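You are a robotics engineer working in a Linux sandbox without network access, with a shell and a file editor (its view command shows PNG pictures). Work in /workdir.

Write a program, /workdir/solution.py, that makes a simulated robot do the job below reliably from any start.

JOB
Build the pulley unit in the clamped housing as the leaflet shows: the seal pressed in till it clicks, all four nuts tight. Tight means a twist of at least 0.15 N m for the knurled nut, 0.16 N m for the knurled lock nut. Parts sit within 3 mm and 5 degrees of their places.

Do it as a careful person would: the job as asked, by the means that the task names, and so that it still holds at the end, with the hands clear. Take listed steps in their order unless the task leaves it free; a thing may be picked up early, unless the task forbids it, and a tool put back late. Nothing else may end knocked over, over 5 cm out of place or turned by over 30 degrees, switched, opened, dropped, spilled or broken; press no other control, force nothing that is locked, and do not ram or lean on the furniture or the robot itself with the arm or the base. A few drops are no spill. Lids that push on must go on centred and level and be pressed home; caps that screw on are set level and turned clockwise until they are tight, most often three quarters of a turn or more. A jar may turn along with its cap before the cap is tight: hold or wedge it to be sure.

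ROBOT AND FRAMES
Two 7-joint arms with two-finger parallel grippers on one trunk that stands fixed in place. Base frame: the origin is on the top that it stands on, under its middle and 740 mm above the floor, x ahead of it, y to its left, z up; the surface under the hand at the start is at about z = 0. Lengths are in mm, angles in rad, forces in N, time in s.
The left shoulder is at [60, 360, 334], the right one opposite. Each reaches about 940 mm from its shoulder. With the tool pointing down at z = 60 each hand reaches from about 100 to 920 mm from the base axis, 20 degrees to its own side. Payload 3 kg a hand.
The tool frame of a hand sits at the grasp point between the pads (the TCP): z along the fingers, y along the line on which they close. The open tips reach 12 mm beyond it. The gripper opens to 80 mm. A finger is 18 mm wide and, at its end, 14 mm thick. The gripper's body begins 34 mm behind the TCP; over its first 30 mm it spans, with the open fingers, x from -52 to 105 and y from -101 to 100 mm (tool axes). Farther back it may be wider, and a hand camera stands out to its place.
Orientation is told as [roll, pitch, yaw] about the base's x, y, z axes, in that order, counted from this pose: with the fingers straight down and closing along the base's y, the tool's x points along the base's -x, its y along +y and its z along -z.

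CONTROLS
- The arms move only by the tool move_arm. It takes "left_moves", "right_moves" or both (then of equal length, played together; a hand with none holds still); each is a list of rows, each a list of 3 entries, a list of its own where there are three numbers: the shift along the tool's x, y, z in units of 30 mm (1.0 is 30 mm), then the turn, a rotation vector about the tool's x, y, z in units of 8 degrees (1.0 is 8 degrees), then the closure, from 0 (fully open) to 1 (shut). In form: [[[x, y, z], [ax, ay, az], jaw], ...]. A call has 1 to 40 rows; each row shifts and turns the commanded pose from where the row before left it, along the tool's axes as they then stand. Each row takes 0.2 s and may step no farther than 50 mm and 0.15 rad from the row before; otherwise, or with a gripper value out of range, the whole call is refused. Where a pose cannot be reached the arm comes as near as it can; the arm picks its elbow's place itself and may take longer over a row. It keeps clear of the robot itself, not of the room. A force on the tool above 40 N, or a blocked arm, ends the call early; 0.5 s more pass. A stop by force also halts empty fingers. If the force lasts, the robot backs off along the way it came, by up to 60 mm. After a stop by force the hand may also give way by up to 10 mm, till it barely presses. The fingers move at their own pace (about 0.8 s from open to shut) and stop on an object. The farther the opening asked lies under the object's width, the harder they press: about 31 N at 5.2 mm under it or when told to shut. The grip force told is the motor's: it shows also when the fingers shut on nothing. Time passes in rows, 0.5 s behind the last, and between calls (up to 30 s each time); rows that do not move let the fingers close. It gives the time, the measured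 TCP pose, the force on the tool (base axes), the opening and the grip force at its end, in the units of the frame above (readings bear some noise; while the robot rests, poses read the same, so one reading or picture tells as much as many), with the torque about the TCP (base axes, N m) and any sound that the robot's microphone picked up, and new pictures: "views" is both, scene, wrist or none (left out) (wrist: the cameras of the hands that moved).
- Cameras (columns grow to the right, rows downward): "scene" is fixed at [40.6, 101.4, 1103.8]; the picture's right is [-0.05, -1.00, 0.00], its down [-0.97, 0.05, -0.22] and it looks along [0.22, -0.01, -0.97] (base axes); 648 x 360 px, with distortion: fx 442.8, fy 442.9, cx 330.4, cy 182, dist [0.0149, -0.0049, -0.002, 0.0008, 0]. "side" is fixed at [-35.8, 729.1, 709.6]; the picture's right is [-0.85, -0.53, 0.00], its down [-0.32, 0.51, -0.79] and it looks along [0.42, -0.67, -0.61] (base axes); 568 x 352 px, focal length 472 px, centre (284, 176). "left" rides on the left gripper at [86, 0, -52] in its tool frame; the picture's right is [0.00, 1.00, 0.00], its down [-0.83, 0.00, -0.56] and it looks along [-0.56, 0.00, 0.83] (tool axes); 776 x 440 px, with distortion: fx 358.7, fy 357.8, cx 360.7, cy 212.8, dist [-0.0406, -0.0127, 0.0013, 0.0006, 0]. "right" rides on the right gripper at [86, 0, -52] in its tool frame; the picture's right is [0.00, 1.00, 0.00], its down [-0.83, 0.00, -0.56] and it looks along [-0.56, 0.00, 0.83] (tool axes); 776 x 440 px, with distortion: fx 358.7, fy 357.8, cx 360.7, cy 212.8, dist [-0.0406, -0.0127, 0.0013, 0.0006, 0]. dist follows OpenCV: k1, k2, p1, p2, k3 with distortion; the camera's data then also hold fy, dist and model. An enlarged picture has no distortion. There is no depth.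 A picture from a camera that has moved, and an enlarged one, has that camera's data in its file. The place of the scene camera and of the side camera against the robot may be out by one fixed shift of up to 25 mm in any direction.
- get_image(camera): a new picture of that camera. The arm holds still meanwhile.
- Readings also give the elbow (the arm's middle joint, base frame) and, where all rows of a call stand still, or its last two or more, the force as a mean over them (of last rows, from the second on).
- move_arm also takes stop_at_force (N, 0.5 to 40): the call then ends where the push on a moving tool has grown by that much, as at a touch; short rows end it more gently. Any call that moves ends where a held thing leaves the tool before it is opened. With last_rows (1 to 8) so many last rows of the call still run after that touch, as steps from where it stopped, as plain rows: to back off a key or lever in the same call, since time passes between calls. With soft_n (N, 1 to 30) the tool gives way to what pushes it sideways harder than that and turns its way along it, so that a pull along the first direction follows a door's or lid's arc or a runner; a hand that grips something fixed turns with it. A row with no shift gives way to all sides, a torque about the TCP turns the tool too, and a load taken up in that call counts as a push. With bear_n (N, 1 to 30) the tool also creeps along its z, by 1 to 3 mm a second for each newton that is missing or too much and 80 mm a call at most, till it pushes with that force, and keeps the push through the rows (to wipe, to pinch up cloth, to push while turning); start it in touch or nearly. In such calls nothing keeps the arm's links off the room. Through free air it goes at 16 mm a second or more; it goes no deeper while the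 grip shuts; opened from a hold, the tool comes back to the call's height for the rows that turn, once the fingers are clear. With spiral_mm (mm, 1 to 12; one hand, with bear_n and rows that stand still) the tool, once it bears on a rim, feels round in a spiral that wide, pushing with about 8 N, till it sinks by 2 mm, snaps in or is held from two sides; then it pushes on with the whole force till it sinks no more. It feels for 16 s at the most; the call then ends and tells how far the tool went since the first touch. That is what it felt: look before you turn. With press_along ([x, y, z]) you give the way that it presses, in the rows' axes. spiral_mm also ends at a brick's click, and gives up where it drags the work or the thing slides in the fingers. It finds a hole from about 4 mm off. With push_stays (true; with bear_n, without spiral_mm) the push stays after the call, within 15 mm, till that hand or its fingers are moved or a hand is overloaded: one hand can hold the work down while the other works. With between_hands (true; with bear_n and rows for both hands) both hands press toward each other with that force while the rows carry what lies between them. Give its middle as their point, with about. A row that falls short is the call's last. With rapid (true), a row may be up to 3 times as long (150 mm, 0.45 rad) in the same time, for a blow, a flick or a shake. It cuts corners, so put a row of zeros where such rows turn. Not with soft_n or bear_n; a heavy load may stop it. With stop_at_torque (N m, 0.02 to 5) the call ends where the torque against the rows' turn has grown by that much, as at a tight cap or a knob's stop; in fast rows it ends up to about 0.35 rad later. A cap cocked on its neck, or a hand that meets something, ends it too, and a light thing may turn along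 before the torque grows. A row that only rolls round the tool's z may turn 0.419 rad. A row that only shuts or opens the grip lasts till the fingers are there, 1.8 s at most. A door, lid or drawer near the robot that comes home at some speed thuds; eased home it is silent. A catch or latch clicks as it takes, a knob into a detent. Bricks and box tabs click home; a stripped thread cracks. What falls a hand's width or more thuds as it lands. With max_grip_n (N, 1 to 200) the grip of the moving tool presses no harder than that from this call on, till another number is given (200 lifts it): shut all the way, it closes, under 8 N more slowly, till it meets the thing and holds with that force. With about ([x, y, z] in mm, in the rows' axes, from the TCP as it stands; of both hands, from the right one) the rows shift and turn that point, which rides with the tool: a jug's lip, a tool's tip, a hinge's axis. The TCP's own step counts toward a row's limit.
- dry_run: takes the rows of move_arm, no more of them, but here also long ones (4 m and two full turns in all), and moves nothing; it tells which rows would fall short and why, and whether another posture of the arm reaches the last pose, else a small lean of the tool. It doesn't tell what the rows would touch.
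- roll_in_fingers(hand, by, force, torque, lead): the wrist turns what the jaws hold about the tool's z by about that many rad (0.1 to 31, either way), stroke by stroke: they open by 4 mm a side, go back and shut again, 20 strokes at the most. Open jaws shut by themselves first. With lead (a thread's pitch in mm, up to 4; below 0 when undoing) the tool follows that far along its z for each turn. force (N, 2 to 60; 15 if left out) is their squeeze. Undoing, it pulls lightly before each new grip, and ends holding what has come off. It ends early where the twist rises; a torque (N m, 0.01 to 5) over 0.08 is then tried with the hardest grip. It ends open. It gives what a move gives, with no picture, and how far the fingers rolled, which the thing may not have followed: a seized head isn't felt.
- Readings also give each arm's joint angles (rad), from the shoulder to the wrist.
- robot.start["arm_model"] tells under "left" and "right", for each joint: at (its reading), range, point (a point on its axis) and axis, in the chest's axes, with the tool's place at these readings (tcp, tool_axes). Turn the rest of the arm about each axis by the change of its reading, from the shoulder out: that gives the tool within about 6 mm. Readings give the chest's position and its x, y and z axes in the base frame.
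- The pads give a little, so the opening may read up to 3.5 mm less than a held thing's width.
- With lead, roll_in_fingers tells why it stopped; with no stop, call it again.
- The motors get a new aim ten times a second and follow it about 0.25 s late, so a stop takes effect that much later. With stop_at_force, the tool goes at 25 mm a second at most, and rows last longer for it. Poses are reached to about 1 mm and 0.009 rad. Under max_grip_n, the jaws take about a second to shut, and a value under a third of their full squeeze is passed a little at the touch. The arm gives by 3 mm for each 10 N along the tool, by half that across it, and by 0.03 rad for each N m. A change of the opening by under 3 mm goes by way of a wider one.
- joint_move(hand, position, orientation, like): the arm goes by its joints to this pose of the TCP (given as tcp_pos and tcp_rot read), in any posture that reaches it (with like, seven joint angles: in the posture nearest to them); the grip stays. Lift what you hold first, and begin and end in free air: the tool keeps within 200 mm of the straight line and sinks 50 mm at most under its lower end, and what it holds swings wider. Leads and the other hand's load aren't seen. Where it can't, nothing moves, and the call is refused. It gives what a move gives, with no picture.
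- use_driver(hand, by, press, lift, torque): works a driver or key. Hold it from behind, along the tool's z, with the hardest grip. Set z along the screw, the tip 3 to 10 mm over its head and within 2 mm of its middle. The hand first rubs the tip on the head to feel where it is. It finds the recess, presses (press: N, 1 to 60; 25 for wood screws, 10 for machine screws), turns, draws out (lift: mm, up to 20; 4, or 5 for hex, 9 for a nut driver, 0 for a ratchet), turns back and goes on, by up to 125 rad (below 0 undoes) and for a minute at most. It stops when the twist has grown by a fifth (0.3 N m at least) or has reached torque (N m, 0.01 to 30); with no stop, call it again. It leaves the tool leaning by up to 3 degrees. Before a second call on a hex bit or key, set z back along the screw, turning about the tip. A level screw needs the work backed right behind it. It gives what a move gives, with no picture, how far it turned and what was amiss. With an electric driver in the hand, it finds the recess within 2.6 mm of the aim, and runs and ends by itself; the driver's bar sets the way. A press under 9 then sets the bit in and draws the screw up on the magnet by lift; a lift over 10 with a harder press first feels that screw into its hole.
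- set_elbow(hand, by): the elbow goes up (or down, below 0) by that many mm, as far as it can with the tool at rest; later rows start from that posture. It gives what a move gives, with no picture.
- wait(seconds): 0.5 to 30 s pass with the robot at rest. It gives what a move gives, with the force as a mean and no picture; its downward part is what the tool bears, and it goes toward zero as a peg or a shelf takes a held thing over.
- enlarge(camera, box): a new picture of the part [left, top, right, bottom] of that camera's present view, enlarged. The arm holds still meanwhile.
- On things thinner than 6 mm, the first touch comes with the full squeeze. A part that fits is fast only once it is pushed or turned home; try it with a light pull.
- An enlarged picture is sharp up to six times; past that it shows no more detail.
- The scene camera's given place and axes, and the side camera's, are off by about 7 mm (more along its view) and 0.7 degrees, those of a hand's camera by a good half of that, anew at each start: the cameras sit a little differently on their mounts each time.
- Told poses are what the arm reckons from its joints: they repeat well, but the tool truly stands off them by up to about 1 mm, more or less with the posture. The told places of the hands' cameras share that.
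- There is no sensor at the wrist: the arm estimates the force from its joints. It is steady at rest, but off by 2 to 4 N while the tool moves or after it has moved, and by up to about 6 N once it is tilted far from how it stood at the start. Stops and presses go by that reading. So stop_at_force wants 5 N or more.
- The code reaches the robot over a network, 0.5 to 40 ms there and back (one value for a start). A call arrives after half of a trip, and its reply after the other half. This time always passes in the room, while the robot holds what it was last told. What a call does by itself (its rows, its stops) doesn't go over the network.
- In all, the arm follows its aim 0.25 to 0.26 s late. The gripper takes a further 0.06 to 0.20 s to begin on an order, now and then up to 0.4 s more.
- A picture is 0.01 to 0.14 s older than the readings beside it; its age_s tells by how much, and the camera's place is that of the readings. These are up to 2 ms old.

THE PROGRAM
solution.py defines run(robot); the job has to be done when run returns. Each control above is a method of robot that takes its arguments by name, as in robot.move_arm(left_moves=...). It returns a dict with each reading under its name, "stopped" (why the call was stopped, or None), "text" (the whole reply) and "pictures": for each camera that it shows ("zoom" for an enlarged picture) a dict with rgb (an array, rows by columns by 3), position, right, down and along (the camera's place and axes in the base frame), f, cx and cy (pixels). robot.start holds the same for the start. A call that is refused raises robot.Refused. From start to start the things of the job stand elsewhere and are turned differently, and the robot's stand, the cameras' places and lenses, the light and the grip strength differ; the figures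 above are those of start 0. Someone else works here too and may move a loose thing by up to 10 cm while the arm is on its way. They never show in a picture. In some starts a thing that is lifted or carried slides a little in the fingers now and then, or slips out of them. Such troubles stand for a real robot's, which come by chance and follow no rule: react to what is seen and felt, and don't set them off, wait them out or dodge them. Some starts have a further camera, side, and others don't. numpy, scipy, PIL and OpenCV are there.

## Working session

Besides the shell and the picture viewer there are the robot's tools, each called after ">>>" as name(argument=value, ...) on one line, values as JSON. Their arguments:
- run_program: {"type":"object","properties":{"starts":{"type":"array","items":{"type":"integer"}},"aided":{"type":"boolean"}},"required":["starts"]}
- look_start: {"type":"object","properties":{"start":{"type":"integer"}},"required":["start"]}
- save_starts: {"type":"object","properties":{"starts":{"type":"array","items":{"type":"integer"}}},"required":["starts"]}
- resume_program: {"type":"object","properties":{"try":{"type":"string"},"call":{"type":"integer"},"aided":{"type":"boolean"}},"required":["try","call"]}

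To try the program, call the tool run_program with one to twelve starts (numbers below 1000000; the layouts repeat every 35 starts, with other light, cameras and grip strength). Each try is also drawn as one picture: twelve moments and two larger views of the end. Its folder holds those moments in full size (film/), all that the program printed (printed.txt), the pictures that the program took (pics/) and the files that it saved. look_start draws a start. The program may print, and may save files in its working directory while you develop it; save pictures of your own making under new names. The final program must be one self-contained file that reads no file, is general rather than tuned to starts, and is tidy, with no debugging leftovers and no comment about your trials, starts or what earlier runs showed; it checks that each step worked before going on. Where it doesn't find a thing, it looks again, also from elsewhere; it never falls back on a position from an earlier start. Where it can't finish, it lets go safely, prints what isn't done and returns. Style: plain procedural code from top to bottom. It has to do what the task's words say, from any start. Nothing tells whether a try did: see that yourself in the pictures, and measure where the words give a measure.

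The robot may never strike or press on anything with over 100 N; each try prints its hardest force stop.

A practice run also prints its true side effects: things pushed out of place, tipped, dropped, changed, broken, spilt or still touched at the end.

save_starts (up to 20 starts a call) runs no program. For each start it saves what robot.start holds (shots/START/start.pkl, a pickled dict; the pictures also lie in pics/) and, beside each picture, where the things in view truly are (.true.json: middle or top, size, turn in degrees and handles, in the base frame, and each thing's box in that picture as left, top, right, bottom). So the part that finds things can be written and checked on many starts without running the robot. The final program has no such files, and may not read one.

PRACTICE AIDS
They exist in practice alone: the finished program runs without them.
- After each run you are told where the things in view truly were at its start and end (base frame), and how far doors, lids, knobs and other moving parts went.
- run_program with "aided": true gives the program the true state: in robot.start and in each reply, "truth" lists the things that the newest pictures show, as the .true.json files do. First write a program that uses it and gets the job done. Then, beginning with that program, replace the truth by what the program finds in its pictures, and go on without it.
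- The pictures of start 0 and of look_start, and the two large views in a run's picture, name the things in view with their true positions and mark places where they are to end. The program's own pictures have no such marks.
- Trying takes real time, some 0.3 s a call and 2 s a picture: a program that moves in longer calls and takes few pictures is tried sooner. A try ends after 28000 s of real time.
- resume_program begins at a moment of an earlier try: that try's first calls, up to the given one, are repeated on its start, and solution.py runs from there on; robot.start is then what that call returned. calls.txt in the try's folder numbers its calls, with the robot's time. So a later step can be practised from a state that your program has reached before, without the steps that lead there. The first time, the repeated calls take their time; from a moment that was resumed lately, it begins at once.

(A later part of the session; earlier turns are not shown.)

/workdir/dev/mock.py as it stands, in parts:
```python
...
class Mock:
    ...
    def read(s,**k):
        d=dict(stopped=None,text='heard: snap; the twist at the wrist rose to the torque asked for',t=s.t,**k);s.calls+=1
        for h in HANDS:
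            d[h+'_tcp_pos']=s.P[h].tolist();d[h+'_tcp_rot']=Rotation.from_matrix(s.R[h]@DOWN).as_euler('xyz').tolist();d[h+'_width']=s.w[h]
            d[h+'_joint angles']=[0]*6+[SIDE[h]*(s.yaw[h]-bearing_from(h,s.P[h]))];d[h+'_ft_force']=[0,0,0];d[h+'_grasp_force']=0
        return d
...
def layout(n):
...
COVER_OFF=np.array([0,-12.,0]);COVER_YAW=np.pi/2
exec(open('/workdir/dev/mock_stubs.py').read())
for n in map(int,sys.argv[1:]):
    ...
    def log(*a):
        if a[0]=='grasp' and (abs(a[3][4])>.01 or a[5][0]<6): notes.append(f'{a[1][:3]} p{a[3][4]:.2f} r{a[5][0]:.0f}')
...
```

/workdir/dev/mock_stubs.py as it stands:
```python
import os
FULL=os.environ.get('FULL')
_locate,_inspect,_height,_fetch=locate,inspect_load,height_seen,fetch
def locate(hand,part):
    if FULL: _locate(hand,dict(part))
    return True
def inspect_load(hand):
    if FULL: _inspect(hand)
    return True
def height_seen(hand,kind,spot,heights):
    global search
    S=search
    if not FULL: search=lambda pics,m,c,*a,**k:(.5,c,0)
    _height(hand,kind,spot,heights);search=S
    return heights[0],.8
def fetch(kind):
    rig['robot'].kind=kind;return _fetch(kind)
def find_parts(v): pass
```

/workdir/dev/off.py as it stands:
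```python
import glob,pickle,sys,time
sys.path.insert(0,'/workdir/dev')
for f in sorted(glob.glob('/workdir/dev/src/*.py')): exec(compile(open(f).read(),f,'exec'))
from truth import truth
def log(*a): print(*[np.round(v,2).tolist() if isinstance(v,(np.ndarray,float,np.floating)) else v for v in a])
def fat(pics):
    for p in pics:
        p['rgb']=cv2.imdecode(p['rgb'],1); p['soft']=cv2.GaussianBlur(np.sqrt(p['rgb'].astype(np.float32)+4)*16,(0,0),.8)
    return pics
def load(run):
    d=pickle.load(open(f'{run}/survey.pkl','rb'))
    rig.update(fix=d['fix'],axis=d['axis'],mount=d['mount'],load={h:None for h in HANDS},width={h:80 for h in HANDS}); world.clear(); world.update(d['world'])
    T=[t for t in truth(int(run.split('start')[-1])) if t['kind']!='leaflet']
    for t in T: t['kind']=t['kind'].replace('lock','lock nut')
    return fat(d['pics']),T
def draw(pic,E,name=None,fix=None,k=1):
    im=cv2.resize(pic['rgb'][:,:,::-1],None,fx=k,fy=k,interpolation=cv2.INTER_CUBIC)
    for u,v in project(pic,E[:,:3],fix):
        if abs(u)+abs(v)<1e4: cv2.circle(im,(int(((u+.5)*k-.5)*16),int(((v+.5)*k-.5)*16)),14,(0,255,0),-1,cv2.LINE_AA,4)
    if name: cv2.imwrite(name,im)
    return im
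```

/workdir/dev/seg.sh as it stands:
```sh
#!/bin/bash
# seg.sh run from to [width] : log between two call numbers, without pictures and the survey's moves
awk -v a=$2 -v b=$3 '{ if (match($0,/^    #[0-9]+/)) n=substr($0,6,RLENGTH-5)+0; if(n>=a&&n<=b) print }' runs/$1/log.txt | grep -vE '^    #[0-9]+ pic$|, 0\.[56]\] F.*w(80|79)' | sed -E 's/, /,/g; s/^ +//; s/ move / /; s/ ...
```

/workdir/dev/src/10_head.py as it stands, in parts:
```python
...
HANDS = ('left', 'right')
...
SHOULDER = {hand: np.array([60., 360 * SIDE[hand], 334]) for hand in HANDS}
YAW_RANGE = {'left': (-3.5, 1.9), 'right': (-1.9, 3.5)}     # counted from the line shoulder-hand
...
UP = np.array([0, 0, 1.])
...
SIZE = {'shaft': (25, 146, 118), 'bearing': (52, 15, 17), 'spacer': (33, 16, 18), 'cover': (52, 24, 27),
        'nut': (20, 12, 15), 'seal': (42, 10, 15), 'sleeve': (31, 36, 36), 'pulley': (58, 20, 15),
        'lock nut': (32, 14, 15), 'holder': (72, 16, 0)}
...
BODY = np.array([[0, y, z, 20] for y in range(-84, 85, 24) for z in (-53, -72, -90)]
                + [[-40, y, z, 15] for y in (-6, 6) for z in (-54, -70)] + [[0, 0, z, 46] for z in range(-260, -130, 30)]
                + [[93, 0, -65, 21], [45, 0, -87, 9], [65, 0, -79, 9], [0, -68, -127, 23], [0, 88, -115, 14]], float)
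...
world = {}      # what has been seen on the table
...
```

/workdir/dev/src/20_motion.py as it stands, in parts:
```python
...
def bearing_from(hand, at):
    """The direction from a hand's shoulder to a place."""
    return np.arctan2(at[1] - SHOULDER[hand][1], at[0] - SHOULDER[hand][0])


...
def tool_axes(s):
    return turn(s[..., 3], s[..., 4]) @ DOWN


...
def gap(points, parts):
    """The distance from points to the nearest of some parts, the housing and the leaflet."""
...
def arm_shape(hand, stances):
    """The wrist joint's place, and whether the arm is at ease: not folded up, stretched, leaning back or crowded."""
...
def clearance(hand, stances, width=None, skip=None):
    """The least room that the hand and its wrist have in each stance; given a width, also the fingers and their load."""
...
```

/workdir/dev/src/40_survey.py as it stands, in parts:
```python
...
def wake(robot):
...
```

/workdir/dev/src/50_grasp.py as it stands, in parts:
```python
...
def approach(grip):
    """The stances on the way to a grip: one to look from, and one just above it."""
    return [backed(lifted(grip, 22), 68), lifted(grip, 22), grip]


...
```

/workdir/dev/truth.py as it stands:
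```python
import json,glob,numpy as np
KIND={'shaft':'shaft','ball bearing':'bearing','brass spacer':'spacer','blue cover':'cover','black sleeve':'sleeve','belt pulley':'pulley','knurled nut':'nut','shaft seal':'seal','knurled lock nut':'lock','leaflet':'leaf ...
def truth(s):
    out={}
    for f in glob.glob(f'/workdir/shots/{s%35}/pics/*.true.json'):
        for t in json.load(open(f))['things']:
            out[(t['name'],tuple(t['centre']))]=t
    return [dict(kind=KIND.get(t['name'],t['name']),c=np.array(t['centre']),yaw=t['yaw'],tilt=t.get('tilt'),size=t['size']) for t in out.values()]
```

```bash
cd /workdir; dev/seg.sh 024_start71 100 260 170 | head -90
```

```text
locate spacer 0.85 [307.62,22.59,-0.51,0] 0.87 [0.87,-0.16,-0.51]
#101 170 l [308.1,22.7,65.4,-0.74,0] F[0.7,0.4,-1] w48.8/0
#102 172 l [307.4,22.6,40.3,-0.74,0] F[0.7,-0.3,0.7] w48.8/0
#103 174 l [307.4,22.6,18,-0.74,-0] F[1.8,0.2,0.3] w48.8/0.1
#104 175 l [307.5,22.6,18,-0.74,-0] F[1.5,0,0.1] w32.1/32
#105 176 l [307.5,22.8,39.4,-0.74,0] F[-0.7,1.1,-1.3] w32.1/32.3
carry [314.78,-126.12,158,-1.19,-0.01] [33.12]
#106 179 l [314.6,-126.9,193,-1.19,-0] F[0.7,1.1,-1.9] w31.7/32.4
in hand spacer 0.76 [-0.11,-0.8,0.8,0.09,-0] 0.92 y -0.8
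#108 180 l [315.4,-125.9,194,-1.19,-0.01] F[2.2,-0.2,-0.6] w31.7/32.3
#109 182 l [315.2,-125.3,181.3,-1.19,-0] F[0.4,-0.1,-0.2] w31.7/32.1
#110 185 l [314.9,-125.6,127.7,-1.19,-0] F[0.5,1.4,-1] w31.7/32.1
#111 186 l [314.9,-125.6,127.6,-1.19,-0] F[0.7,1.4,-0.8] w48.8/0.1
#112 187 l [315.5,-125.2,195.3,-1.19,-0] F[0.5,-1.6,-0.3] w48.8/0
#113 188 l [325.8,-154.1,199.8,-1.19,0] F[1.7,1.4,0.3] w79.8/0
height spacer 49.5 0.58
grasp bearing left [138.75,207.25,19.89,-1.09,0.52] 13 [78.91] 0
#115 193 l [153.8,176,100.7,-1.09,0.52] F[-0.1,-2.5,-0.8] w79.8/0
locate bearing 0.92 [138.59,206.69,-0.52,0] 0.91 [-0.16,-0.56,-0.52]
#117 194 l [144.2,195.5,63.1,-1.1,0.52] F[0,-1.8,-1.2] w67.8/0
#118 196 l [138.7,206.7,42.6,-1.1,0.53] F[-0.5,-0.5,-1.9] w67.8/0.1
#119 197 l [138.7,207,19.7,-1.09,0.52] F[1,-0.8,-2.2] w67.8/0
#120 199 l [138.6,206.9,19.7,-1.09,0.52] F[1.1,-1,-1.4] w50.7/32.2
#121 200 l [138.7,206.5,42.1,-1.1,0.53] F[0.9,-0.5,-1.4] w50.7/32
carry [314.81,-126.01,159.7,-1.19,0.52] [31.82]
#122 205 l [315.8,-125.4,194.5,-1.19,0.52] F[0.8,-1,-3.3] w50.7/31.4
in hand bearing 0.78 [-0.08,-0.47,0.29,0.29,0] 0.78 y -0.53
#124 207 l [315.8,-125.4,194.7,-1.19,0.52] F[0.8,-1.4,-3.6] w50.7/32.1
#125 208 l [315.3,-125.7,183.2,-1.19,0.52] F[0.1,-1.8,-2.4] w50.7/32.2
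#126 211 l [315.4,-126.3,127.2,-1.19,0.52] F[0.9,-2.3,-2.6] w50.7/31.8
#127 212 l [315.4,-126.3,127.2,-1.19,0.52] F[1.2,-2,-1.1] w67.6/0
#128 214 l [315.1,-126.3,194.7,-1.19,0.52] F[-0.8,-2.2,-1.6] w67.6/0.2
#129 216 l [325.9,-153.6,199.9,-1.19,0] F[0.6,0.1,-0.3] w79.6/0.1
height bearing 66.5 0.6
#131 222 l [470.9,380,328.1,-1.57,-0] F[0.4,-0.5,-0.3] w79.6/0.2
grasp cover right [327.75,-284.75,27.64,0.77,0.08] -1.12 [14.25] 0
#132 226 r [331.5,-280.8,117.8,0.78,0.07] F[0.5,0.6,1.3] w80/0.1
locate cover 0.73 [327.32,-284.55,-0.76,59.07] 0.72 [-0.43,0.2,-0.76]
#134 229 r [328.4,-283.2,74.8,0.78,0.07] F[-1.2,1.6,3.6] w68/0.1
#135 230 r [327.6,-283.8,49.6,0.78,0.08] F[0.4,-0.7,2.8] w68/0
#136 232 r [327.4,-284.5,28.1,0.78,0.07] F[1.2,1,1.2] w68/0.1
#137 234 r [327.4,-284.5,28,0.78,0.07] F[0.9,1.2,1] w50.5/31.8
#138 235 r [327.5,-285.1,49.6,0.78,0.07] F[0.1,0.5,-2.4] w50.5/31.7
carry [314.38,-126.9,168,0.18,0.07] [43.02]
#139 238 r [315.2,-126.2,202.7,0.18,0.07] F[-0.5,0.3,2.2] w50.5/32
in hand cover 0.56 [-0.55,-0.36,0.12,0.02,0.66] 0.59 y -0.54
#141 243 r [314.3,-126.1,202.5,0.18,0.07] F[0.3,0.9,1.3] w50.5/32.1
#142 244 r [314.5,-126.9,191.7,0.17,0.07] F[0.7,0.6,0.4] w50.5/31.9
#143 248 r [313.6,-127.1,126.7,0.18,0.06] F[1.8,2.4,2.4] w50.5/32.3
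#144 249 r [313.3,-128.1,126.6,0.18,0.06] F[0.6,-0.3,0] w67.6/0
#145 250 r [313.7,-127.4,194.9,0.18,0.06] F[-0.3,1.2,-0.1] w67.6/0.1
#146 251 r [344.1,-121.3,199.6,0.18,0.01] F[0.2,0.7,0.5] w79.6/0.2
height cover 82 0.55
grasp nut right [446.25,-397.25,15,0,0] -7.8 [21.36] 0
#148 261 r [446.3,-397.4,104.8,0,-0] F[0.3,0.8,2.1] w79.6/0.1
locate nut 0.8 [443.95,-397.63,-0.07,0] 0.81 [-2.3,-0.38,-0.07]
#150 262 r [444.2,-397.6,62.3,0.01,0] F[-0.7,-0.4,0.5] w35.7/0
#151 264 r [444.2,-397.2,36.7,0.01,0] F[0.2,1.5,1.7] w35.7/0
#152 266 r [443.8,-397.6,15.4,0,0] F[0.5,2.3,0] w35.7/0
#153 267 r [443.7,-397.6,15.3,0,-0.01] F[0.1,1.6,1.1] w18.8/31.8
#154 268 r [444.2,-397.7,36.7,0,0] F[0,0.2,-1.1] w18.8/32.2
carry [364.05,-127.16,116.8,0.75,-0.01] [9.84]
#155 272 r [362.9,-127.4,189.5,0.75,0] F[0.7,1.3,-0.2] w18.8/31.8
in hand nut 0.81 [-0.89,0.11,0.82,-0.36,-0] 0.79 y -0.03
#157 273 r [363.7,-127.5,191.5,0.75,0] F[0.1,0.4,-1.6] w18.8/31.9
#158 276 r [363.9,-126.9,132.8,0.76,-0.01] F[0,0.2,2.1] w18.8/32
#159 277 r [363.3,-127.4,117.2,0.76,-0] F[-0.9,2.7,1.3] w18.8/32.5
#160 278 r [363.2,-128.4,116.9,0.76,-0] F[-0.6,0.8,1.6] w26.8/0.1
#161 280 r [363.4,-128,195.4,0.76,-0] F[-0.3,1,-0.4] w26.8/0
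#162 281 r [385.9,-106.2,199.9,0.76,-0] F[0,0.8,0.9] w79.6/0
height nut 102.5 0.81
#164 283 r [364.5,-126.9,195.2,0.75,0] F[0.2,1.2,-0.1] w26.8/0.1
#165 284 r [363.6,-127.6,135,0.75,-0] F[-0.2,1.3,0.6] w26.8/0.1
#166 286 r [364.7,-126.1,114.9,0.75,-0] F[1.5,0.6,2.3] w26.8/0.1
#167 296 r [364.1,-127.4,115.8,0.75,0] F[0.7,1.4,-0.6] w27.4/0.1
#168 306 r [364.5,-126.7,114.5,0.75,0] F[-1.1,1.9,-0.5] w27.4/0.1
#169 317 r [364.2,-127.7,113.8,0.76,-0.01] F[0.5,1.6,0.5] w27.6/0.1
#170 327 r [364.5,-126.3,113.5,0.75,0] F[1.7,-0.6,0] w27.4/0.2
#171 338 r [364.9,-127.2,113.3,0.75,0] F[-0.5,1.5,-1.2] w27.6/0.1
#172 348 r [364.3,-127.3,113,0.75,0] F[-1.1,0.5,2.2] w27.4/0.1
#173 359 r [364.4,-127.8,112,0.75,-0] F[-0.5,1.3,0.3] w27.6/0.1
#174 370 r [363.6,-126.9,111.9,0.75,-0] F[-0.3,3,0.7] w27.4/0
#175 380 r [364.9,-126.3,111.6,0.75,0] F[-0.8,-1.3,0.6] w26.8/0
#176 392 roll r [364.8,-126,111.5,0.56,0] F[0.2,0.2,0.1] w28.9/0.1 fingers rolled: 0.035 strokes: 2 stopped: the twist at the wrist rose to the torque asked for
#177 393 r [364.1,-126.5,195,0.56,0] F[0.4,0.6,-0.8] w27/0
#178 395 r [389.7,-110.6,200.1,0.56,0] F[0.6,0.2,-0.3] w79.6/0.1
height nut 96.5 0.88
grasp nut right [407.25,-437.75,15,-0.22,0] -8 [72.02] 0
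#180 399 r [408.5,-438.3,104.1,-0.22,0] F[0.3,2.5,-0.2] w79.6/0.1
locate nut 0.8 [405.38,-438.6,-0.12,0] 0.79 [-1.87,-0.85,-0.12]
```

```bash
cd /workdir; dev/seg.sh 024_start71 8 98 170 | head -60; echo ...; dev/seg.sh 024_start71 255 390 200 | grep -v "^#.* [lr] .*w[0-9.]*/[0-9.]*$" | head -50; cat runs/024_start71/printed.txt; ls runs/024_start71 | grep -v "^[0-9]"
```

```text
fixtures 0.61 [317.5,-122.5,0] 0.34 [550,-144,0] 0.1
#43 28 r [470.1,-520.3,330.9,1.57,0] F[0.5,3,0.7] w80/0
#46 37 l [317.6,-123,185.5,0.12,0] F[1.7,-1.1,0.2] w80/0.1
#48 41 l [317.4,-122.8,184.7,-1.48,-0] F[1.5,0.2,-0.4] w80/0.1
#50 45 l [317.5,-122.3,185,-2.98,0] F[-0.4,0.2,-0.4] w80/0.1
#52 48 l [317.4,-122.7,185.3,-4.28,0] F[-0.6,-1.1,-0.6] w80/0
cal left [1.1,-1.58,-2.27,-0.37,0.34,0.65,314.82,-126.21,-0.38,0.34] 0.79
#54 55 l [471.3,378.8,332,-1.57,0.01] F[0.4,-0.8,-0.3] w80/0.1
#57 63 r [315.1,-126.6,184.6,-0.45,-0] F[0.1,1.5,0.8] w80/0.1
#59 67 r [314.4,-126.6,184.3,1.14,0] F[1.1,1.5,-0.8] w80/0.1
#61 70 r [314.7,-126.2,185.6,2.64,0] F[-0.6,2.3,-1.2] w80/0
#63 74 r [314.5,-126.3,185.2,3.94,0] F[0.5,0.5,-1.8] w80/0
cal right [-3.32,-2.95,4.83,-0.51,-0.19,-0.28,314.32,-127.09,-0.83,0.62] 0.75
fixtures 0.64 [315,-127.5,0] 0.39 [546,-148,0] 0.1
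part holder [417.75,48.25,0] 0 0.94
part bearing [294.75,196.75,0] 0 0.98
part pulley [291.75,318.25,0] 0 0.96
part bearing [138.75,207.25,0] 0 0.97
part cover [327.75,-284.75,0] 0.58 0.9
part seal [224.25,-482.75,0] 0 0.92
part spacer [306.75,22.75,0] 0 0.94
part sleeve [465.75,-262.25,0] 0 0.93
part nut [210.75,-233.75,0] 0 0.97
part nut [407.25,-437.75,0] 0 0.96
part nut [446.25,-397.25,0] 0 0.94
part lock nut [558.75,-415.25,0] 0 0.73
part shaft [171.75,-113.75,0] 0 0.53
#65 95 r [469.4,-520.4,330.4,1.56,0.01] F[0,3.4,0.6] w80/0
grasp shaft left [171.75,-113.75,118,-1.34,0] -4.53 [42.4] 0
#66 100 l [172.5,-113.7,208.2,-1.34,-0] F[1.3,0.8,-1.8] w80/0
locate shaft 0.45 [171.19,-111.74,0.13,-0] 0.48 [-0.56,2.01,0.13]
#68 101 l [171.4,-111.5,164.6,-1.34,0] F[1.2,0.7,-0.7] w41/0.1
#69 103 l [170.5,-112.5,140,-1.34,0] F[0.7,-0.3,-1] w41/0.1
#70 104 l [171.4,-111.4,118.3,-1.34,0] F[2.5,0,0] w41/0.1
#71 106 l [171.5,-111.4,118.3,-1.34,0] F[2.5,0.2,0.3] w24.9/32
#72 107 l [170.5,-110.9,139.8,-1.34,0] F[1.3,-0.7,-5.7] w24.9/32.2
carry [315.3,-125.74,178.3,-1.19,0] [53.36]
#73 110 l [315.4,-125.3,248.7,-1.18,-0] F[0.6,-0.2,-4.7] w24.9/31.5
in hand shaft 0.25 [1.69,0.13,0.11,-3.14,0] 0.38 y -0.49
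#75 113 l [315.1,-126.3,248,-1.18,-0] F[0.4,-0.2,-4.8] w24.9/32.5
#76 118 l [315.5,-125.6,150.3,-1.18,0] F[-0.9,-2.4,-4.7] w24.9/32.3
#77 122 l [315.2,-126.1,129.9,-1.18,0] F[-0.3,1.2,0.9] w24.9/31.8
#78 129 l [315.7,-125.4,129.3,-2.88,0] F[0.3,-1.8,0.5] w24.9/32.3
#79 131 l [315.7,-125.2,129.4,-2.88,0] F[0.7,-0.5,1.3] w44.8/0
#80 132 l [315.7,-124.9,193.1,-2.88,0] F[1.9,0.5,-0.8] w44.8/0
#81 133 l [285.5,-133.9,200.6,-2.88,-0] F[-0.8,-0.1,-1.2] w79.8/0
height shaft 13 0.68
grasp bearing left [294.75,196.75,17.64,-0.61,0.08] -5 [49.73] 0
#83 141 l [300.1,193.9,108.2,-0.61,0.07] F[-1,0.9,-0.2] w79.8/0
locate bearing 0.89 [293.61,195.95,-0.23,0] 0.8 [-1.14,-0.8,-0.23]
#85 142 l [295.2,195.1,64.7,-0.61,0.08] F[0.1,-0.1,-0.6] w67.8/0
#86 145 l [293.6,195.9,39.5,-0.61,0.08] F[-0.5,-0.4,0.8] w67.8/0.1
#87 146 l [293.1,196.2,17.6,-0.61,0.07] F[1.6,1.1,-0.3] w67.8/0.1
#88 148 l [292.9,196.4,17.6,-0.62,0.08] F[1.2,-0.1,-0.1] w50.7/31.8
#89 149 l [294.3,196.5,40.3,-0.61,0.08] F[1.6,0.6,-1.7] w50.7/32.4
carry [314.64,-125.37,157.6,-1.19,0.08] [32.59]
#90 154 l [315.5,-126.1,191,-1.18,0.08] F[0,0,-1.1] w50.7/31.7
in hand bearing 0.86 [0.57,-0.84,0.01,0.29,-0] 0.94 y -0.99
#92 155 l [315.5,-125.9,192.5,-1.18,0.08] F[1,-0.9,-1.4] w50.7/32.2
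#93 157 l [315.5,-125.2,180.1,-1.19,0.07] F[1,-0.9,-2.2] w50.7/32.1
...
height seal 102 0.54
#265 734 r [316.3,-125.1,124.8,0.74,0.78] F[-1.2,0.9,5] w32.7/0.1 heard: snap STOP12: force
height seal 102 0.56
grasp sleeve right [465.75,-262.25,36,0.24,0] -7.31 [64.26] 0
locate sleeve 0.85 [464.05,-262.73,-0.45,0] 0.56 [-1.7,-0.48,-0.45]
carry [313.96,-126.76,176.5,0.84,-0] [51.59]
in hand sleeve 0.82 [-0.89,0.07,1.19,0.19,-0] 0.85 y -0.42
height sleeve 89.5 0.51
grasp pulley left [291.75,318.25,17.12,-0.38,0.3] 4.4 [185.05] 1
locate pulley 0.9 [291.57,318.44,-0.22,0] 0.78 [-0.18,0.19,-0.22]
part holder [417.75,48.25,0] 0 0.94
part pulley [369.75,267.25,0] 0 0.98
part lock nut [560.25,-415.25,0] 0 0.77
grasp pulley left [369.75,267.25,15,-0.29,0] -8 [110.94] 1
locate pulley 0.83 [369.15,269.23,0.12,-0] 0.74 [-0.6,1.98,0.12]
carry [314.9,-126.47,155.5,-1.19,0] [30.63]
in hand pulley 0.79 [-0.56,-0.33,0.17,0.12,0] 0.86 y -0.3
height pulley 117.5 0.79
grasp lock nut right [560.25,-415.25,15,0.49,0] -1.69 [18.04] 1
locate lock nut 0.81 [558.87,-417.28,-0.36,0] 0.66 [-1.38,-2.03,-0.36]
carry [314.46,-127.8,155.1,0.84,0] [30.21]
in hand lock nut 0.82 [-0.83,-0.73,1.42,0.38,-0] 0.93 y -0.16
height lock nut 147 0.78
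#381 962 roll r [313.8,-126.9,154.1,0.49,-0] F[0.5,1.9,-2] w48.1/0.1 fingers rolled: 0.995 strokes: 1
#384 987 roll r [314,-127.3,153.8,1.22,0] F[0.4,0.1,-2.5] w47.5/0.1 fingers rolled: 0.035 strokes: 2 stopped: the twist at the wrist rose to the torque asked for
height lock nut 139 0.85
EXPERIMENT [': snap\nstopp']
#390 996 r [313.9,-127.6,154,1.17,0.01] F[-3.2,0,1.6] w30.6/32 heard: pop STOP6: the force on the tool passed its limit at 40 N (the readings are from after the stop)
UNDO
calls.txt
film
film.png
log.txt
pics
printed.txt
solution.py
survey.pkl
```

```bash
cd /workdir; cat runs/026_start90/log.txt | grep -v " pic$" | sed -n '100,140p' | cut -c1-260; ls runs/024_start71/*.png runs/024_start71/film | head -30
```

```text
    #79 553 move r [365.6, -24.9, 111.4, 0.75, -0.0] F[-1.0, 0.2, 0.6] w27.4/0.1
    #80 555 move r [365.7, -25.0, 111.4, 0.75, -0.0] F[0.7, -1.1, 0.6] w18.1/22.2
    #81 557 move r [365.3, -25.6, 111.2, -0.75, 0.0] F[-0.4, -1.6, 0.6] w18.5/22.2
    #82 560 move r [364.5, -25.9, 109.9, -0.75, 0.0] F[-1.1, 0.1, -0.9] w26.6/0.1
EXP 1.5 4 {} - turned 1.5 T 0.07 F [-0.4, -1.6, 0.6] g 22.2 yaw -163.0
    #83 562 move r [367.7, -24.2, 114.1, 0.76, 0.0] F[-0.5, -0.2, -0.9] w26.6/0.0
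    #84 564 move r [367.2, -23.7, 114.0, 0.76, 0.0] F[-1.6, 2.1, -0.8] w18.1/22.1
    #85 565 move r [366.9, -26.5, 113.3, -0.75, -0.0] F[-2.0, -7.6, -0.3] w18.5/21.6
    #86 567 move r [366.8, -26.5, 113.2, -0.75, -0.0] F[-1.8, 1.6, 0.4] w27.4/0.1
EXP 1.5 4 {} - turned 1.51 T 0.03 F [-2.0, -7.6, -0.3] g 21.6 yaw -163.0
    #87 570 move r [366.9, -22.3, 112.5, 0.76, -0.0] F[-1.7, 0.6, -1.2] w27.4/0.0
    #88 571 move r [367.6, -23.0, 112.5, 0.76, -0.0] F[-0.9, -1.9, 0.1] w18.1/21.2
    #89 572 move r [366.2, -26.0, 111.7, -0.74, 0.0] F[-3.1, -9.1, 1.0] w18.9/21.8
    #90 574 move r [366.1, -26.0, 111.6, -0.74, 0.0] F[-0.3, 1.2, 0.0] w26.6/0.1
EXP 1.5 4 {} - turned 1.5 T -0.01 F [-3.1, -9.1, 1.0] g 21.8 yaw -164.0
    #91 577 move r [367.1, -21.8, 113.0, 0.76, -0.01] F[-0.8, 0.7, 0.2] w26.6/0.0
    #92 578 move r [367.8, -22.8, 113.1, 0.75, -0.01] F[1.6, -2.7, -0.1] w18.1/21.6
    #93 580 move r [365.4, -25.3, 112.8, -0.75, -0.0] F[-5.7, -11.1, 4.7] w18.5/22.1
    #94 582 move r [365.4, -25.3, 112.8, -0.75, -0.0] F[-0.8, 1.3, -0.7] w27.4/0.1
EXP 1.5 4 {} - turned 1.5 T -0.01 F [-5.7, -11.1, 4.7] g 22.1 yaw -164.0
    #95 584 move r [367.2, -21.2, 112.0, 0.76, -0.0] F[-0.2, 0.8, -1.1] w27.4/0.1
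    #96 586 move r [368.4, -22.4, 112.0, 0.76, -0.0] F[1.3, -3.7, -0.8] w18.5/21.9
    #97 586 move r [369.5, -22.0, 112.0, 0.66, -0.01] F[1.4, 2.1, -0.6] w18.1/22.1 stopped in row 3 (right hand): the torque grew by the amount asked; the commanded pose is now the measured one
    #98 588 move r [369.5, -22.0, 112.0, 0.66, -0.01] F[-2.2, 0.3, 0.5] w27.0/0.1
EXP 1.5 10 {'stop_at_torque': 0.17} STOP turned 0.1 T 0.21 F [1.4, 2.1, -0.6] g 22.1 yaw -164.0
    #99 589 move r [365.8, -24.7, 112.0, 0.75, -0.0] F[-1.0, -0.3, -0.7] w27.0/0.0
    #100 590 move r [365.5, -25.2, 111.9, 0.75, -0.0] F[-2.1, 0.2, -0.3] w18.1/22.0
    #101 591 move r [365.8, -25.1, 111.9, 0.67, -0.0] F[-0.7, 2.0, 0.1] w18.1/22.2 stopped in row 2 (right hand): the torque grew by the amount asked; the commanded pose is now the measured one
    #102 592 move r [365.8, -25.1, 111.8, 0.67, -0.0] F[-0.6, 1.5, -0.6] w27.0/0.1
EXP 1.5 10 {'stop_at_torque': 0.17} STOP turned 0.08 T 0.23 F [-0.7, 2.0, 0.1] g 22.2 yaw -164.0
    #103 593 move r [365.8, -25.0, 111.9, 0.75, -0.0] F[-1.8, 1.7, -0.2] w27.0/0.0
    #104 594 move r [365.8, -25.0, 111.9, 0.75, -0.0] F[-1.3, 1.5, -0.4] w18.1/22.5
    #105 595 move r [365.9, -25.0, 111.8, 0.67, -0.0] F[-0.9, 1.7, 1.0] w18.1/22.1 stopped in row 2 (right hand): the torque grew by the amount asked; the commanded pose is now the measured one
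    #106 596 move r [365.9, -25.0, 111.8, 0.67, -0.0] F[-0.9, 1.3, 1.2] w27.0/0.2
EXP 1.5 10 {'stop_at_torque': 0.17} STOP turned 0.08 T 0.15 F [-0.9, 1.7, 1.0] g 22.1 yaw -164.0
    #107 597 move r [365.9, -24.9, 111.8, 0.75, -0.0] F[-0.3, -0.7, 0.1] w27.0/0.0
    #108 598 move r [365.8, -24.9, 111.8, 0.75, -0.0] F[-0.6, -0.6, -0.2] w18.1/22.4
    #109 599 move r [365.9, -25.0, 111.8, 0.66, -0.0] F[-1.6, 1.2, 0.9] w18.1/22.0 stopped in row 3 (right hand): the torque grew by the amount asked; the commanded pose is now the measured one
    #110 600 move r [365.9, -25.0, 111.7, 0.64, -0.0] F[-0.7, 0.8, 0.3] w27.0/0.1
EXP 1.5 10 {'stop_at_torque': 0.2} STOP turned 0.1 T 0.25 F [-1.6, 1.2, 0.9] g 22.0 yaw -164.0
    #111 601 move r [366.0, -25.0, 111.8, 0.76, -0.0] F[-2.1, 1.4, -0.7] w27.0/0.0
runs/024_start71/film.png

runs/024_start71/film:
00_0s.png
01_41s.png
02_71s.png
03_129s.png
04_189s.png
05_261s.png
06_338s.png
07_481s.png
08_691s.png
09_913s.png
10_1021s.png
11_1168s.png
```

```bash
cd /workdir; for s in 81 92 83 103; do echo == $s; grep -E "^part|^fixtures|^grasp|^cal|^locate" runs/024_start$s/log.txt | awk '!seen[$1$2$3]++' | tail -22 | cut -c1-120 | grep -E "fixt|cal|$(case $s in 81) echo sleeve;; 92) echo bearing;; 83) echo 'lock';; 103) echo ' nut';; esac)"; cat runs/024_start$s/printed.txt; done; grep -h "EXP" runs/025_start12/log.txt | head -24 | cut -c1-100
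```

```text
== 81
part sleeve [191.25, -412.25, 0.0] 0 0.88
part sleeve [192.75, -412.25, 0.0] 0 0.89
Not done: the sleeve cannot be found or picked up
== 92
grasp bearing left [290.25, 304.75, 18.71, -0.24, 0.22] 1.0 [45.0] 0
locate bearing 0.92 [289.95, 304.26, -0.51, 0.0] 0.79 [-0.3, -0.49, -0.51]
part bearing [77.25, 223.75, 0.0] 0 0.95
Not done: the bearing cannot be found or picked up
== 83
Not done: the lock nut cannot be found or picked up
== 103
grasp nut right [476.25, -448.25, 15.0, -0.21, 0.0] -6.98 [61.65] 0
locate nut 0.82 [476.56, -446.21, -0.19, 0.0] 0.92 [0.31, 2.04, -0.19]
locate nut 0.76 [344.85, -366.98, 0.01, -0.0] 0.31 [-0.9, 1.77, 0.01]
part nut [399.75, -5.75, 0.0] 0 0.95
Not done: the nut cannot be found or picked up
EXP [77.0, 222.0] left 0.6     .......    
EXP [77.0, 222.0] left 0.75     ..eee..    
EXP [77.0, 222.0] left 0.87     .ee##e.    
EXP [77.0, 222.0] right -0.3     ...........
EXP [77.0, 222.0] right 0     ...........
EXP [77.0, 222.0] right 0.4     ...........
EXP [77.0, 222.0] right 0.8     .........ii
EXP [183.0, -409.0] left -0.3 ...........    
EXP [183.0, -409.0] left 0 ...........    
EXP [183.0, -409.0] left 0.4 ...........    
EXP [183.0, -409.0] left 0.8 ...........    
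EXP [183.0, -409.0] right 0.6     .......    
EXP [183.0, -409.0] right 0.75     ..eee..    
EXP [183.0, -409.0] right 0.87     .e##ie.    
EXP [182.0, 293.0] left 0.6     .......    
EXP [182.0, 293.0] left 0.75     ..eee..    
EXP [182.0, 293.0] left 0.87     .e###e.    
EXP [182.0, 293.0] right -0.3     ...........
EXP [182.0, 293.0] right 0     ...........
EXP [182.0, 293.0] right 0.4     ...........
EXP [182.0, 293.0] right 0.8     +..........
EXP {'name': 'shaft', 'centre': [413.0, 287.0, 14.0], 'size': [32.0, 32.0, 146.0], 'yaw': -36.0, 'ti
EXP 0.5 {'name': 'shaft', 'centre': [407.0, 280.0, 47.0], 'size': [32.0, 32.0, 146.0], 'yaw': 10.0, 
EXP 1 {'name': 'shaft', 'centre': [388.0, 253.0, 76.0], 'size': [32.0, 32.0, 146.0], 'yaw': 18.0, 't
```

```bash
cd /workdir; cat > tmp/p.py <<'EOF'
src=open('/workdir/dev/mock.py').read()
exec(src[:src.index("exec(open('/workdir/dev/mock_stubs.py')")])
for n in range(35):
    robot=Mock();wake(robot);layout(n);out=[]
    for p in world['parts']:
        if p['kind']=='holder': continue
        d=min(np.linalg.norm((p['at']-SHOULDER[h])[:2]) for h in HANDS)
        rel=(p['at']-world['housing'])[:2]
        g=gap(p['at']+5*UP,[])-SIZE[p['kind']][0]/2
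        if d<165 or g<22: out.append(f"{p['kind']}{p['at'][:2].round().astype(int).tolist()} sh{d:.0f} g{g:.0f} rel{rel.round().astype(int).tolist()}")
    print(n,np.round(world['housing'][:2]),*out,sep=' | ')
EOF
python tmp/p.py
```

```text
0 | [315.  74.] | bearing[328, 198] sh313 g1 rel[13, 124] | pulley[218, 205] sh221 g16 rel[-97, 131]
1 | [ 315. -126.]
2 | [265.  24.] | bearing[370, 81] sh417 g9 rel[105, 57] | nut[220, -87] sh316 g6 rel[-45, -111] | seal[295, -113] sh341 g21 rel[30, -137]
3 | [ 315. -126.] | cover[199, -293] sh154 g59 rel[-116, -167] | pulley[158, 244] sh152 g259 rel[-157, 370] | seal[411, -165] sh402 g5 rel[96, -39]
4 | [315. -26.] | shaft[222, -32] sh366 g10 rel[-93, -6] | bearing[412, -69] sh457 g1 rel[97, -43] | seal[333, -148] sh346 g5 rel[18, -122] | lock nut[220, -115] sh293 g9 rel[-95, -89]
5 | [315. -26.] | shaft[401, 59] sh455 g4 rel[86, 85]
6 | [315. -26.] | bearing[418, 66] sh463 g7 rel[103, 92]
7 | [315.  24.] | bearing[417, 110] sh436 g6 rel[102, 86]
8 | [315. -76.]
9 | [315. -76.] | spacer[331, 50] sh412 g13 rel[16, 126] | seal[410, -195] sh387 g14 rel[95, -119]
10 | [315. -26.]
11 | [265. -76.] | shaft[182, 293] sh139 g262 rel[-83, 369] | cover[194, -268] sh163 g71 rel[-71, -192] | sleeve[192, -413] sh142 g188 rel[-73, -337] | pulley[165, 32] sh344 g4 rel[-100, 108]
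12 | [315.  25.] | spacer[411, 82] sh448 g10 rel[96, 57] | nut[221, -391] sh164 g286 rel[-94, -416]
13 | [ 315. -126.] | bearing[291, -5] sh424 g0 rel[-24, 121] | nut[184, -441] sh148 g218 rel[-131, -315] | nut[190, -259] sh165 g57 rel[-125, -133] | lock nut[297, -238] sh267 g0 rel[-18, -112]
14 | [315. -26.]
15 | [315.  74.] | sleeve[335, -46] sh417 g9 rel[20, -120]
16 | [315. -76.] | shaft[268, 45] sh377 g14 rel[-47, 121] | bearing[432, -74] sh469 g21 rel[117, 2] | sleeve[401, -199] sh377 g17 rel[86, -123]
17 | [315. -26.]
18 | [ 315. -125.] | cover[172, -249] sh158 g52 rel[-143, -124] | nut[404, -23] sh482 g10 rel[89, 102] | seal[417, -161] sh409 g11 rel[102, -36]
19 | [315. -26.] | bearing[416, -14] sh496 g5 rel[101, 12] | spacer[207, -112] sh288 g22 rel[-108, -86] | nut[407, -76] sh448 g12 rel[92, -50]
20 | [315. -26.] | bearing[204, 308] sh153 g216 rel[-111, 334]
21 | [315. -26.] | nut[304, -152] sh321 g19 rel[-11, -126]
22 | [265.  24.] | shaft[352, 41] sh432 g4 rel[87, 17] | bearing[77, 222] sh139 g131 rel[-188, 198] | spacer[358, 108] sh390 g6 rel[93, 84] | pulley[285, 148] sh309 g-1 rel[20, 124] | nut[183, -409] sh132 g262 rel[-82, -433]
23 | [315. -26.]
24 | [ 315. -126.] | bearing[417, -100] sh442 g6 rel[102, 26]
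25 | [315.  74.] | spacer[251, 205] sh246 g20 rel[-64, 131] | seal[410, 133] sh417 g4 rel[95, 59]
26 | [315. -76.]
27 | [315.  74.] | bearing[219, 121] sh287 g0 rel[-96, 47] | nut[405, -21] sh484 g10 rel[90, -95] | seal[424, 173] sh409 g18 rel[109, 99]
28 | [315. -25.]
29 | [315. -26.] | nut[229, 69] sh337 g6 rel[-86, 95]
30 | [315. -26.] | sleeve[232, 93] sh318 g12 rel[-83, 119]
31 | [ 315. -126.] | nut[401, -101] sh428 g6 rel[86, 25] | seal[278, 1] sh420 g11 rel[-37, 127]
32 | [315. -26.] | seal[341, 104] sh380 g14 rel[26, 130]
33 | [315. -26.] | bearing[413, -153] sh409 g17 rel[98, -127] | nut[399, -5] sh491 g4 rel[84, 21]
34 | [ 315. -126.] | shaft[378, -238] sh341 g4 rel[63, -112] | bearing[429, -56] sh478 g18 rel[114, 70] | sleeve[312, -252] sh274 g14 rel[-3, -126]
```

```bash
cd /workdir; cat > tmp/p2.py <<'EOF'
src=open('/workdir/dev/mock.py').read()
exec(src[:src.index("exec(open('/workdir/dev/mock_stubs.py')")])
def best(n,kind,xy,gone):
    robot=Mock();wake(robot);layout(n)
    part=min(world['parts'],key=lambda p:np.linalg.norm(p['at'][:2]-xy))
    world['parts']=[p for p in world['parts'] if p is part or p['kind'] not in gone]
    if 'pulley' in gone: world['left']['pulley']=0
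    print(n,kind,world['leaflet'])
    for hand in HANDS:
      for dx,dz in ((0,0),(-5,0),(5,0),(0,3),(-5,3),(5,3)):
        ahead=bearing_from(hand,part['at'])
        yaw,pitch=(a.ravel() for a in np.meshgrid(ahead+np.arange(*YAW_RANGE[hand],.05),np.arange(-8,13)*.075))
        z=SIZE[kind][2]+12*(np.cos(pitch)-1)+9*np.sin(abs(pitch))+dz
        S=np.c_[part['at']+z[:,None]*UP+dx*np.c_[np.cos(yaw),np.sin(yaw),0*yaw],yaw,pitch]
        ok=arm_shape(hand,np.array([approach(s) for s in S]))[1].all(1)
        S=S[ok]
        if not len(S): continue
        r0=clearance(hand,S,SIZE[kind][0]+10,part)
        r1=np.min([clearance(hand,np.array([approach(s)[i] for s in S]),SIZE[kind][0]+10,part) for i in (0,1)],0)
        C=S[:,None,:3]+BODY[:,:3]@np.swapaxes(tool_axes(S),1,2)
        r0=np.minimum(r0,(C[...,2]-BODY[:,3]).min(1))
        i=np.argmax(r0);j=np.argmax(np.minimum(r0,r1))
        log(hand,dx,dz,'grip only',r0[i],S[i][3:],'with approach',min(r0[j],r1[j]),S[j][3:])
best(33,'nut',[399,-5],['shaft','bearing','spacer','cover'])
best(13,'lock nut',[297,-238],['shaft','bearing','spacer','cover','nut','seal','sleeve','pulley'])
EOF
python tmp/p2.py
```

```text
33 nut [array([487.23385118, -11.69662148,   0.        ]), np.float64(0.06981317007977318)]
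left 0 0 grip only -1.54 [-0.07, 0.52] with approach -1.54 [-0.07, 0.52]
left -5 0 grip only -0.24 [-3.47, 0.0] with approach -0.24 [-3.47, 0.0]
left 5 0 grip only 0.43 [-0.17, 0.52] with approach 0.43 [-0.17, 0.52]
left 0 3 grip only -0.6 [-0.02, 0.52] with approach -0.6 [-0.02, 0.52]
left -5 3 grip only -0.24 [-3.47, 0.0] with approach -0.24 [-3.47, 0.0]
left 5 3 grip only 1.32 [-0.12, 0.6] with approach 1.32 [-0.12, 0.6]
right 0 0 grip only -1.86 [-0.04, 0.52] with approach -1.86 [-0.04, 0.52]
right -5 0 grip only -0.32 [2.81, 0.0] with approach -0.32 [2.81, 0.0]
right 5 0 grip only 0.88 [-0.19, 0.52] with approach 0.88 [-0.19, 0.52]
right 0 3 grip only -0.88 [-0.04, 0.52] with approach -0.88 [-0.04, 0.52]
right -5 3 grip only -0.32 [2.81, 0.0] with approach -0.32 [2.81, 0.0]
right 5 3 grip only 1.66 [-0.14, 0.6] with approach 1.66 [-0.14, 0.6]
13 lock nut [array([ 540.05848061, -217.35035168,    0.        ]), np.float64(0.03490658503988659)]
left 0 0 grip only 2.96 [-4.69, -0.08] with approach 2.96 [-4.69, -0.08]
left -5 0 grip only 7.96 [-4.69, -0.08] with approach 7.96 [-4.69, -0.08]
left 5 0 grip only -0.16 [-1.69, 0.52] with approach -0.16 [-1.69, 0.52]
left 0 3 grip only 2.96 [-4.69, -0.08] with approach 2.96 [-4.69, -0.08]
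left -5 3 grip only 7.96 [-4.69, -0.08] with approach 7.96 [-4.69, -0.08]
left 5 3 grip only 1.54 [-1.69, 0.52] with approach 1.54 [-1.69, 0.52]
right 0 0 grip only -1.19 [1.28, 0.15] with approach -1.19 [1.28, 0.15]
right -5 0 grip only -0.37 [1.13, 0.15] with approach -0.37 [1.13, 0.15]
right 5 0 grip only 1.1 [-1.42, 0.82] with approach 1.1 [-1.42, 0.82]
right 0 3 grip only -1.19 [1.28, 0.15] with approach -1.19 [1.28, 0.15]
right -5 3 grip only -0.23 [1.13, 0.15] with approach -0.23 [1.13, 0.15]
right 5 3 grip only 1.1 [-1.42, 0.82] with approach 1.1 [-1.42, 0.82]
```

```bash
cd /workdir; python - <<'EOF'
import sys; sys.path.insert(0,'dev')
from truth import truth
for n in range(35):
    for t in truth(n):
        if t['kind']!='leaflet' and t['tilt'] and abs(t['tilt'])>3: print(n,t)
EOF
grep -h "out of reach" runs/024_*/log.txt | head -3 | cut -c1-330; grep -h "heard" runs/02[3456]_*/log.txt | sed -E 's/.*(heard: [a-z, ]{3,14}).*/\1/' | sort | uniq -c; grep -h "went since" runs/024_*/log.txt | head -3 | cut -c1-300; grep -h "roll" runs/024_*/log.txt | grep -v "torque asked" | sed -E 's/.*fingers rolled/rolled/' | sed -E 's/[0-9.]+/N/g' | sort | uniq -c
for r in runs/024_*; do grep -h "^height" $r/log.txt | awk '{printf "%s ", $(NF-1)} END {print ""}'; done
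python - <<'EOF'
import pickle
d=pickle.load(open('/workdir/runs/025_start12/lying.pkl','rb'));print(d.keys(), [ (k,type(v)) for k,v in d.items()])
EOF
```

```text
12 {'kind': 'shaft', 'c': array([413., 287.,  14.]), 'yaw': -36.0, 'tilt': 92, 'size': [32.0, 32.0, 146.0]}
    #325 809 move r [216.3, -522.1, 53.4, -0.8, 0.3] F[-0.6, -1.4, 0.9] w47.4/0.0 right hand out of reach, approached as far as the arm can: row 3 (row 3: the arm would meet the robot's body; short by 4.0 mm and 0.0 rad)
      3 heard: pop
      5 heard: pop stopped in
     17 heard: snap stopped i
      3 heard: thud stopped i
    #311 897 move r [291.1, -19.2, 115.5, 3.31, 0.15] F[0.9, 1.2, 1.2] w17.9/29.0 the right tool went since the first touch: [0.0, -0.1, -2.1] stopped in row 2 (right hand): it sank and bears again, or is held from two sides; the commanded pose is now the measured one
    #299 906 move r [313.5, -127.1, 123.4, 0.85, -0.01] F[1.7, -1.4, 0.5] w30.4/28.5 the right tool went since the first touch: [-0.9, -0.7, 0.1] heard: pop stopped in row 2 (right hand): it sank and bears again, or is held from two sides; the commanded pose is now the measured one
    #384 872 move r [316.1, -124.8, 155.8, 0.82, 0.92] F[3.7, -2.2, -3.3] w30.1/38.0 the right tool went since the first touch: [0.3, 0.8, -17.2] stopped in row 2 (right hand): it sank and bears again, or is held from two sides; the commanded pose is now the measured one
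     57 rolled: N strokes: N
12 32.5 48.5 66.5 81 104.5 96.5 100.5 97.5 
14 34.5 49.5 65.5 83 103.0 97.5 100.5 94.5 101.0 98.5 103 102.0 89.5 118.5 148 140.0 103.0 
13 33.5 49.5 66.5 82 102.5 96.5 99.5 94.0 102.5 98.5 102 102.0 89.5 117.5 147 139.0 102.5 
13 35.5 55.5 65.5 82 102.5 98.0 100.0 94.5 102.0 97.0 102 101.0 85.5 118.5 147 138.5 102.5 
12 32.5 50.5 65.5 82 101.0 95.0 100.0 96.5 103.0 95.5 101 99.5 85.5 118.5 147 139.0 
13 34.5 49.5 65.5 82 104.0 95.5 99.5 92.5 104.0 97.5 103 102.5 
13 35.5 54.5 65.5 81 103.5 97.0 101.0 96.5 101.0 96.0 102 101.5 89.5 118.5 
12 34.5 49.5 66.5 82 103.0 95.0 100.5 93.0 102.0 98.5 102 101.0 87.5 118.5 147 139.0 101.5 
13 34.5 52.5 64.5 81 104.5 98.0 100.0 98.0 102.5 99.0 102 101.0 84.5 119.5 147 140.0 101.5 
13 34.5 50.5 66.5 82 103.5 97.5 100.0 94.0 99.5 95.5 103 102.5 85.5 118.5 147 139.5 
13 32.5 51.5 
12 34.5 51.5 66.5 82 104.0 98.5 101.5 98.0 104.0 98.0 104 101.5 86.5 118.5 147 140.5 102.5 
dict_keys(['pics', 'fix', 'axis', 'world', 'mount', 'truth']) [('pics', <class 'list'>), ('fix', <class 'dict'>), ('axis', <class 'dict'>), ('world', <class 'dict'>), ('mount', <class 'dict'>), ('truth', <class 'list'>)]
```

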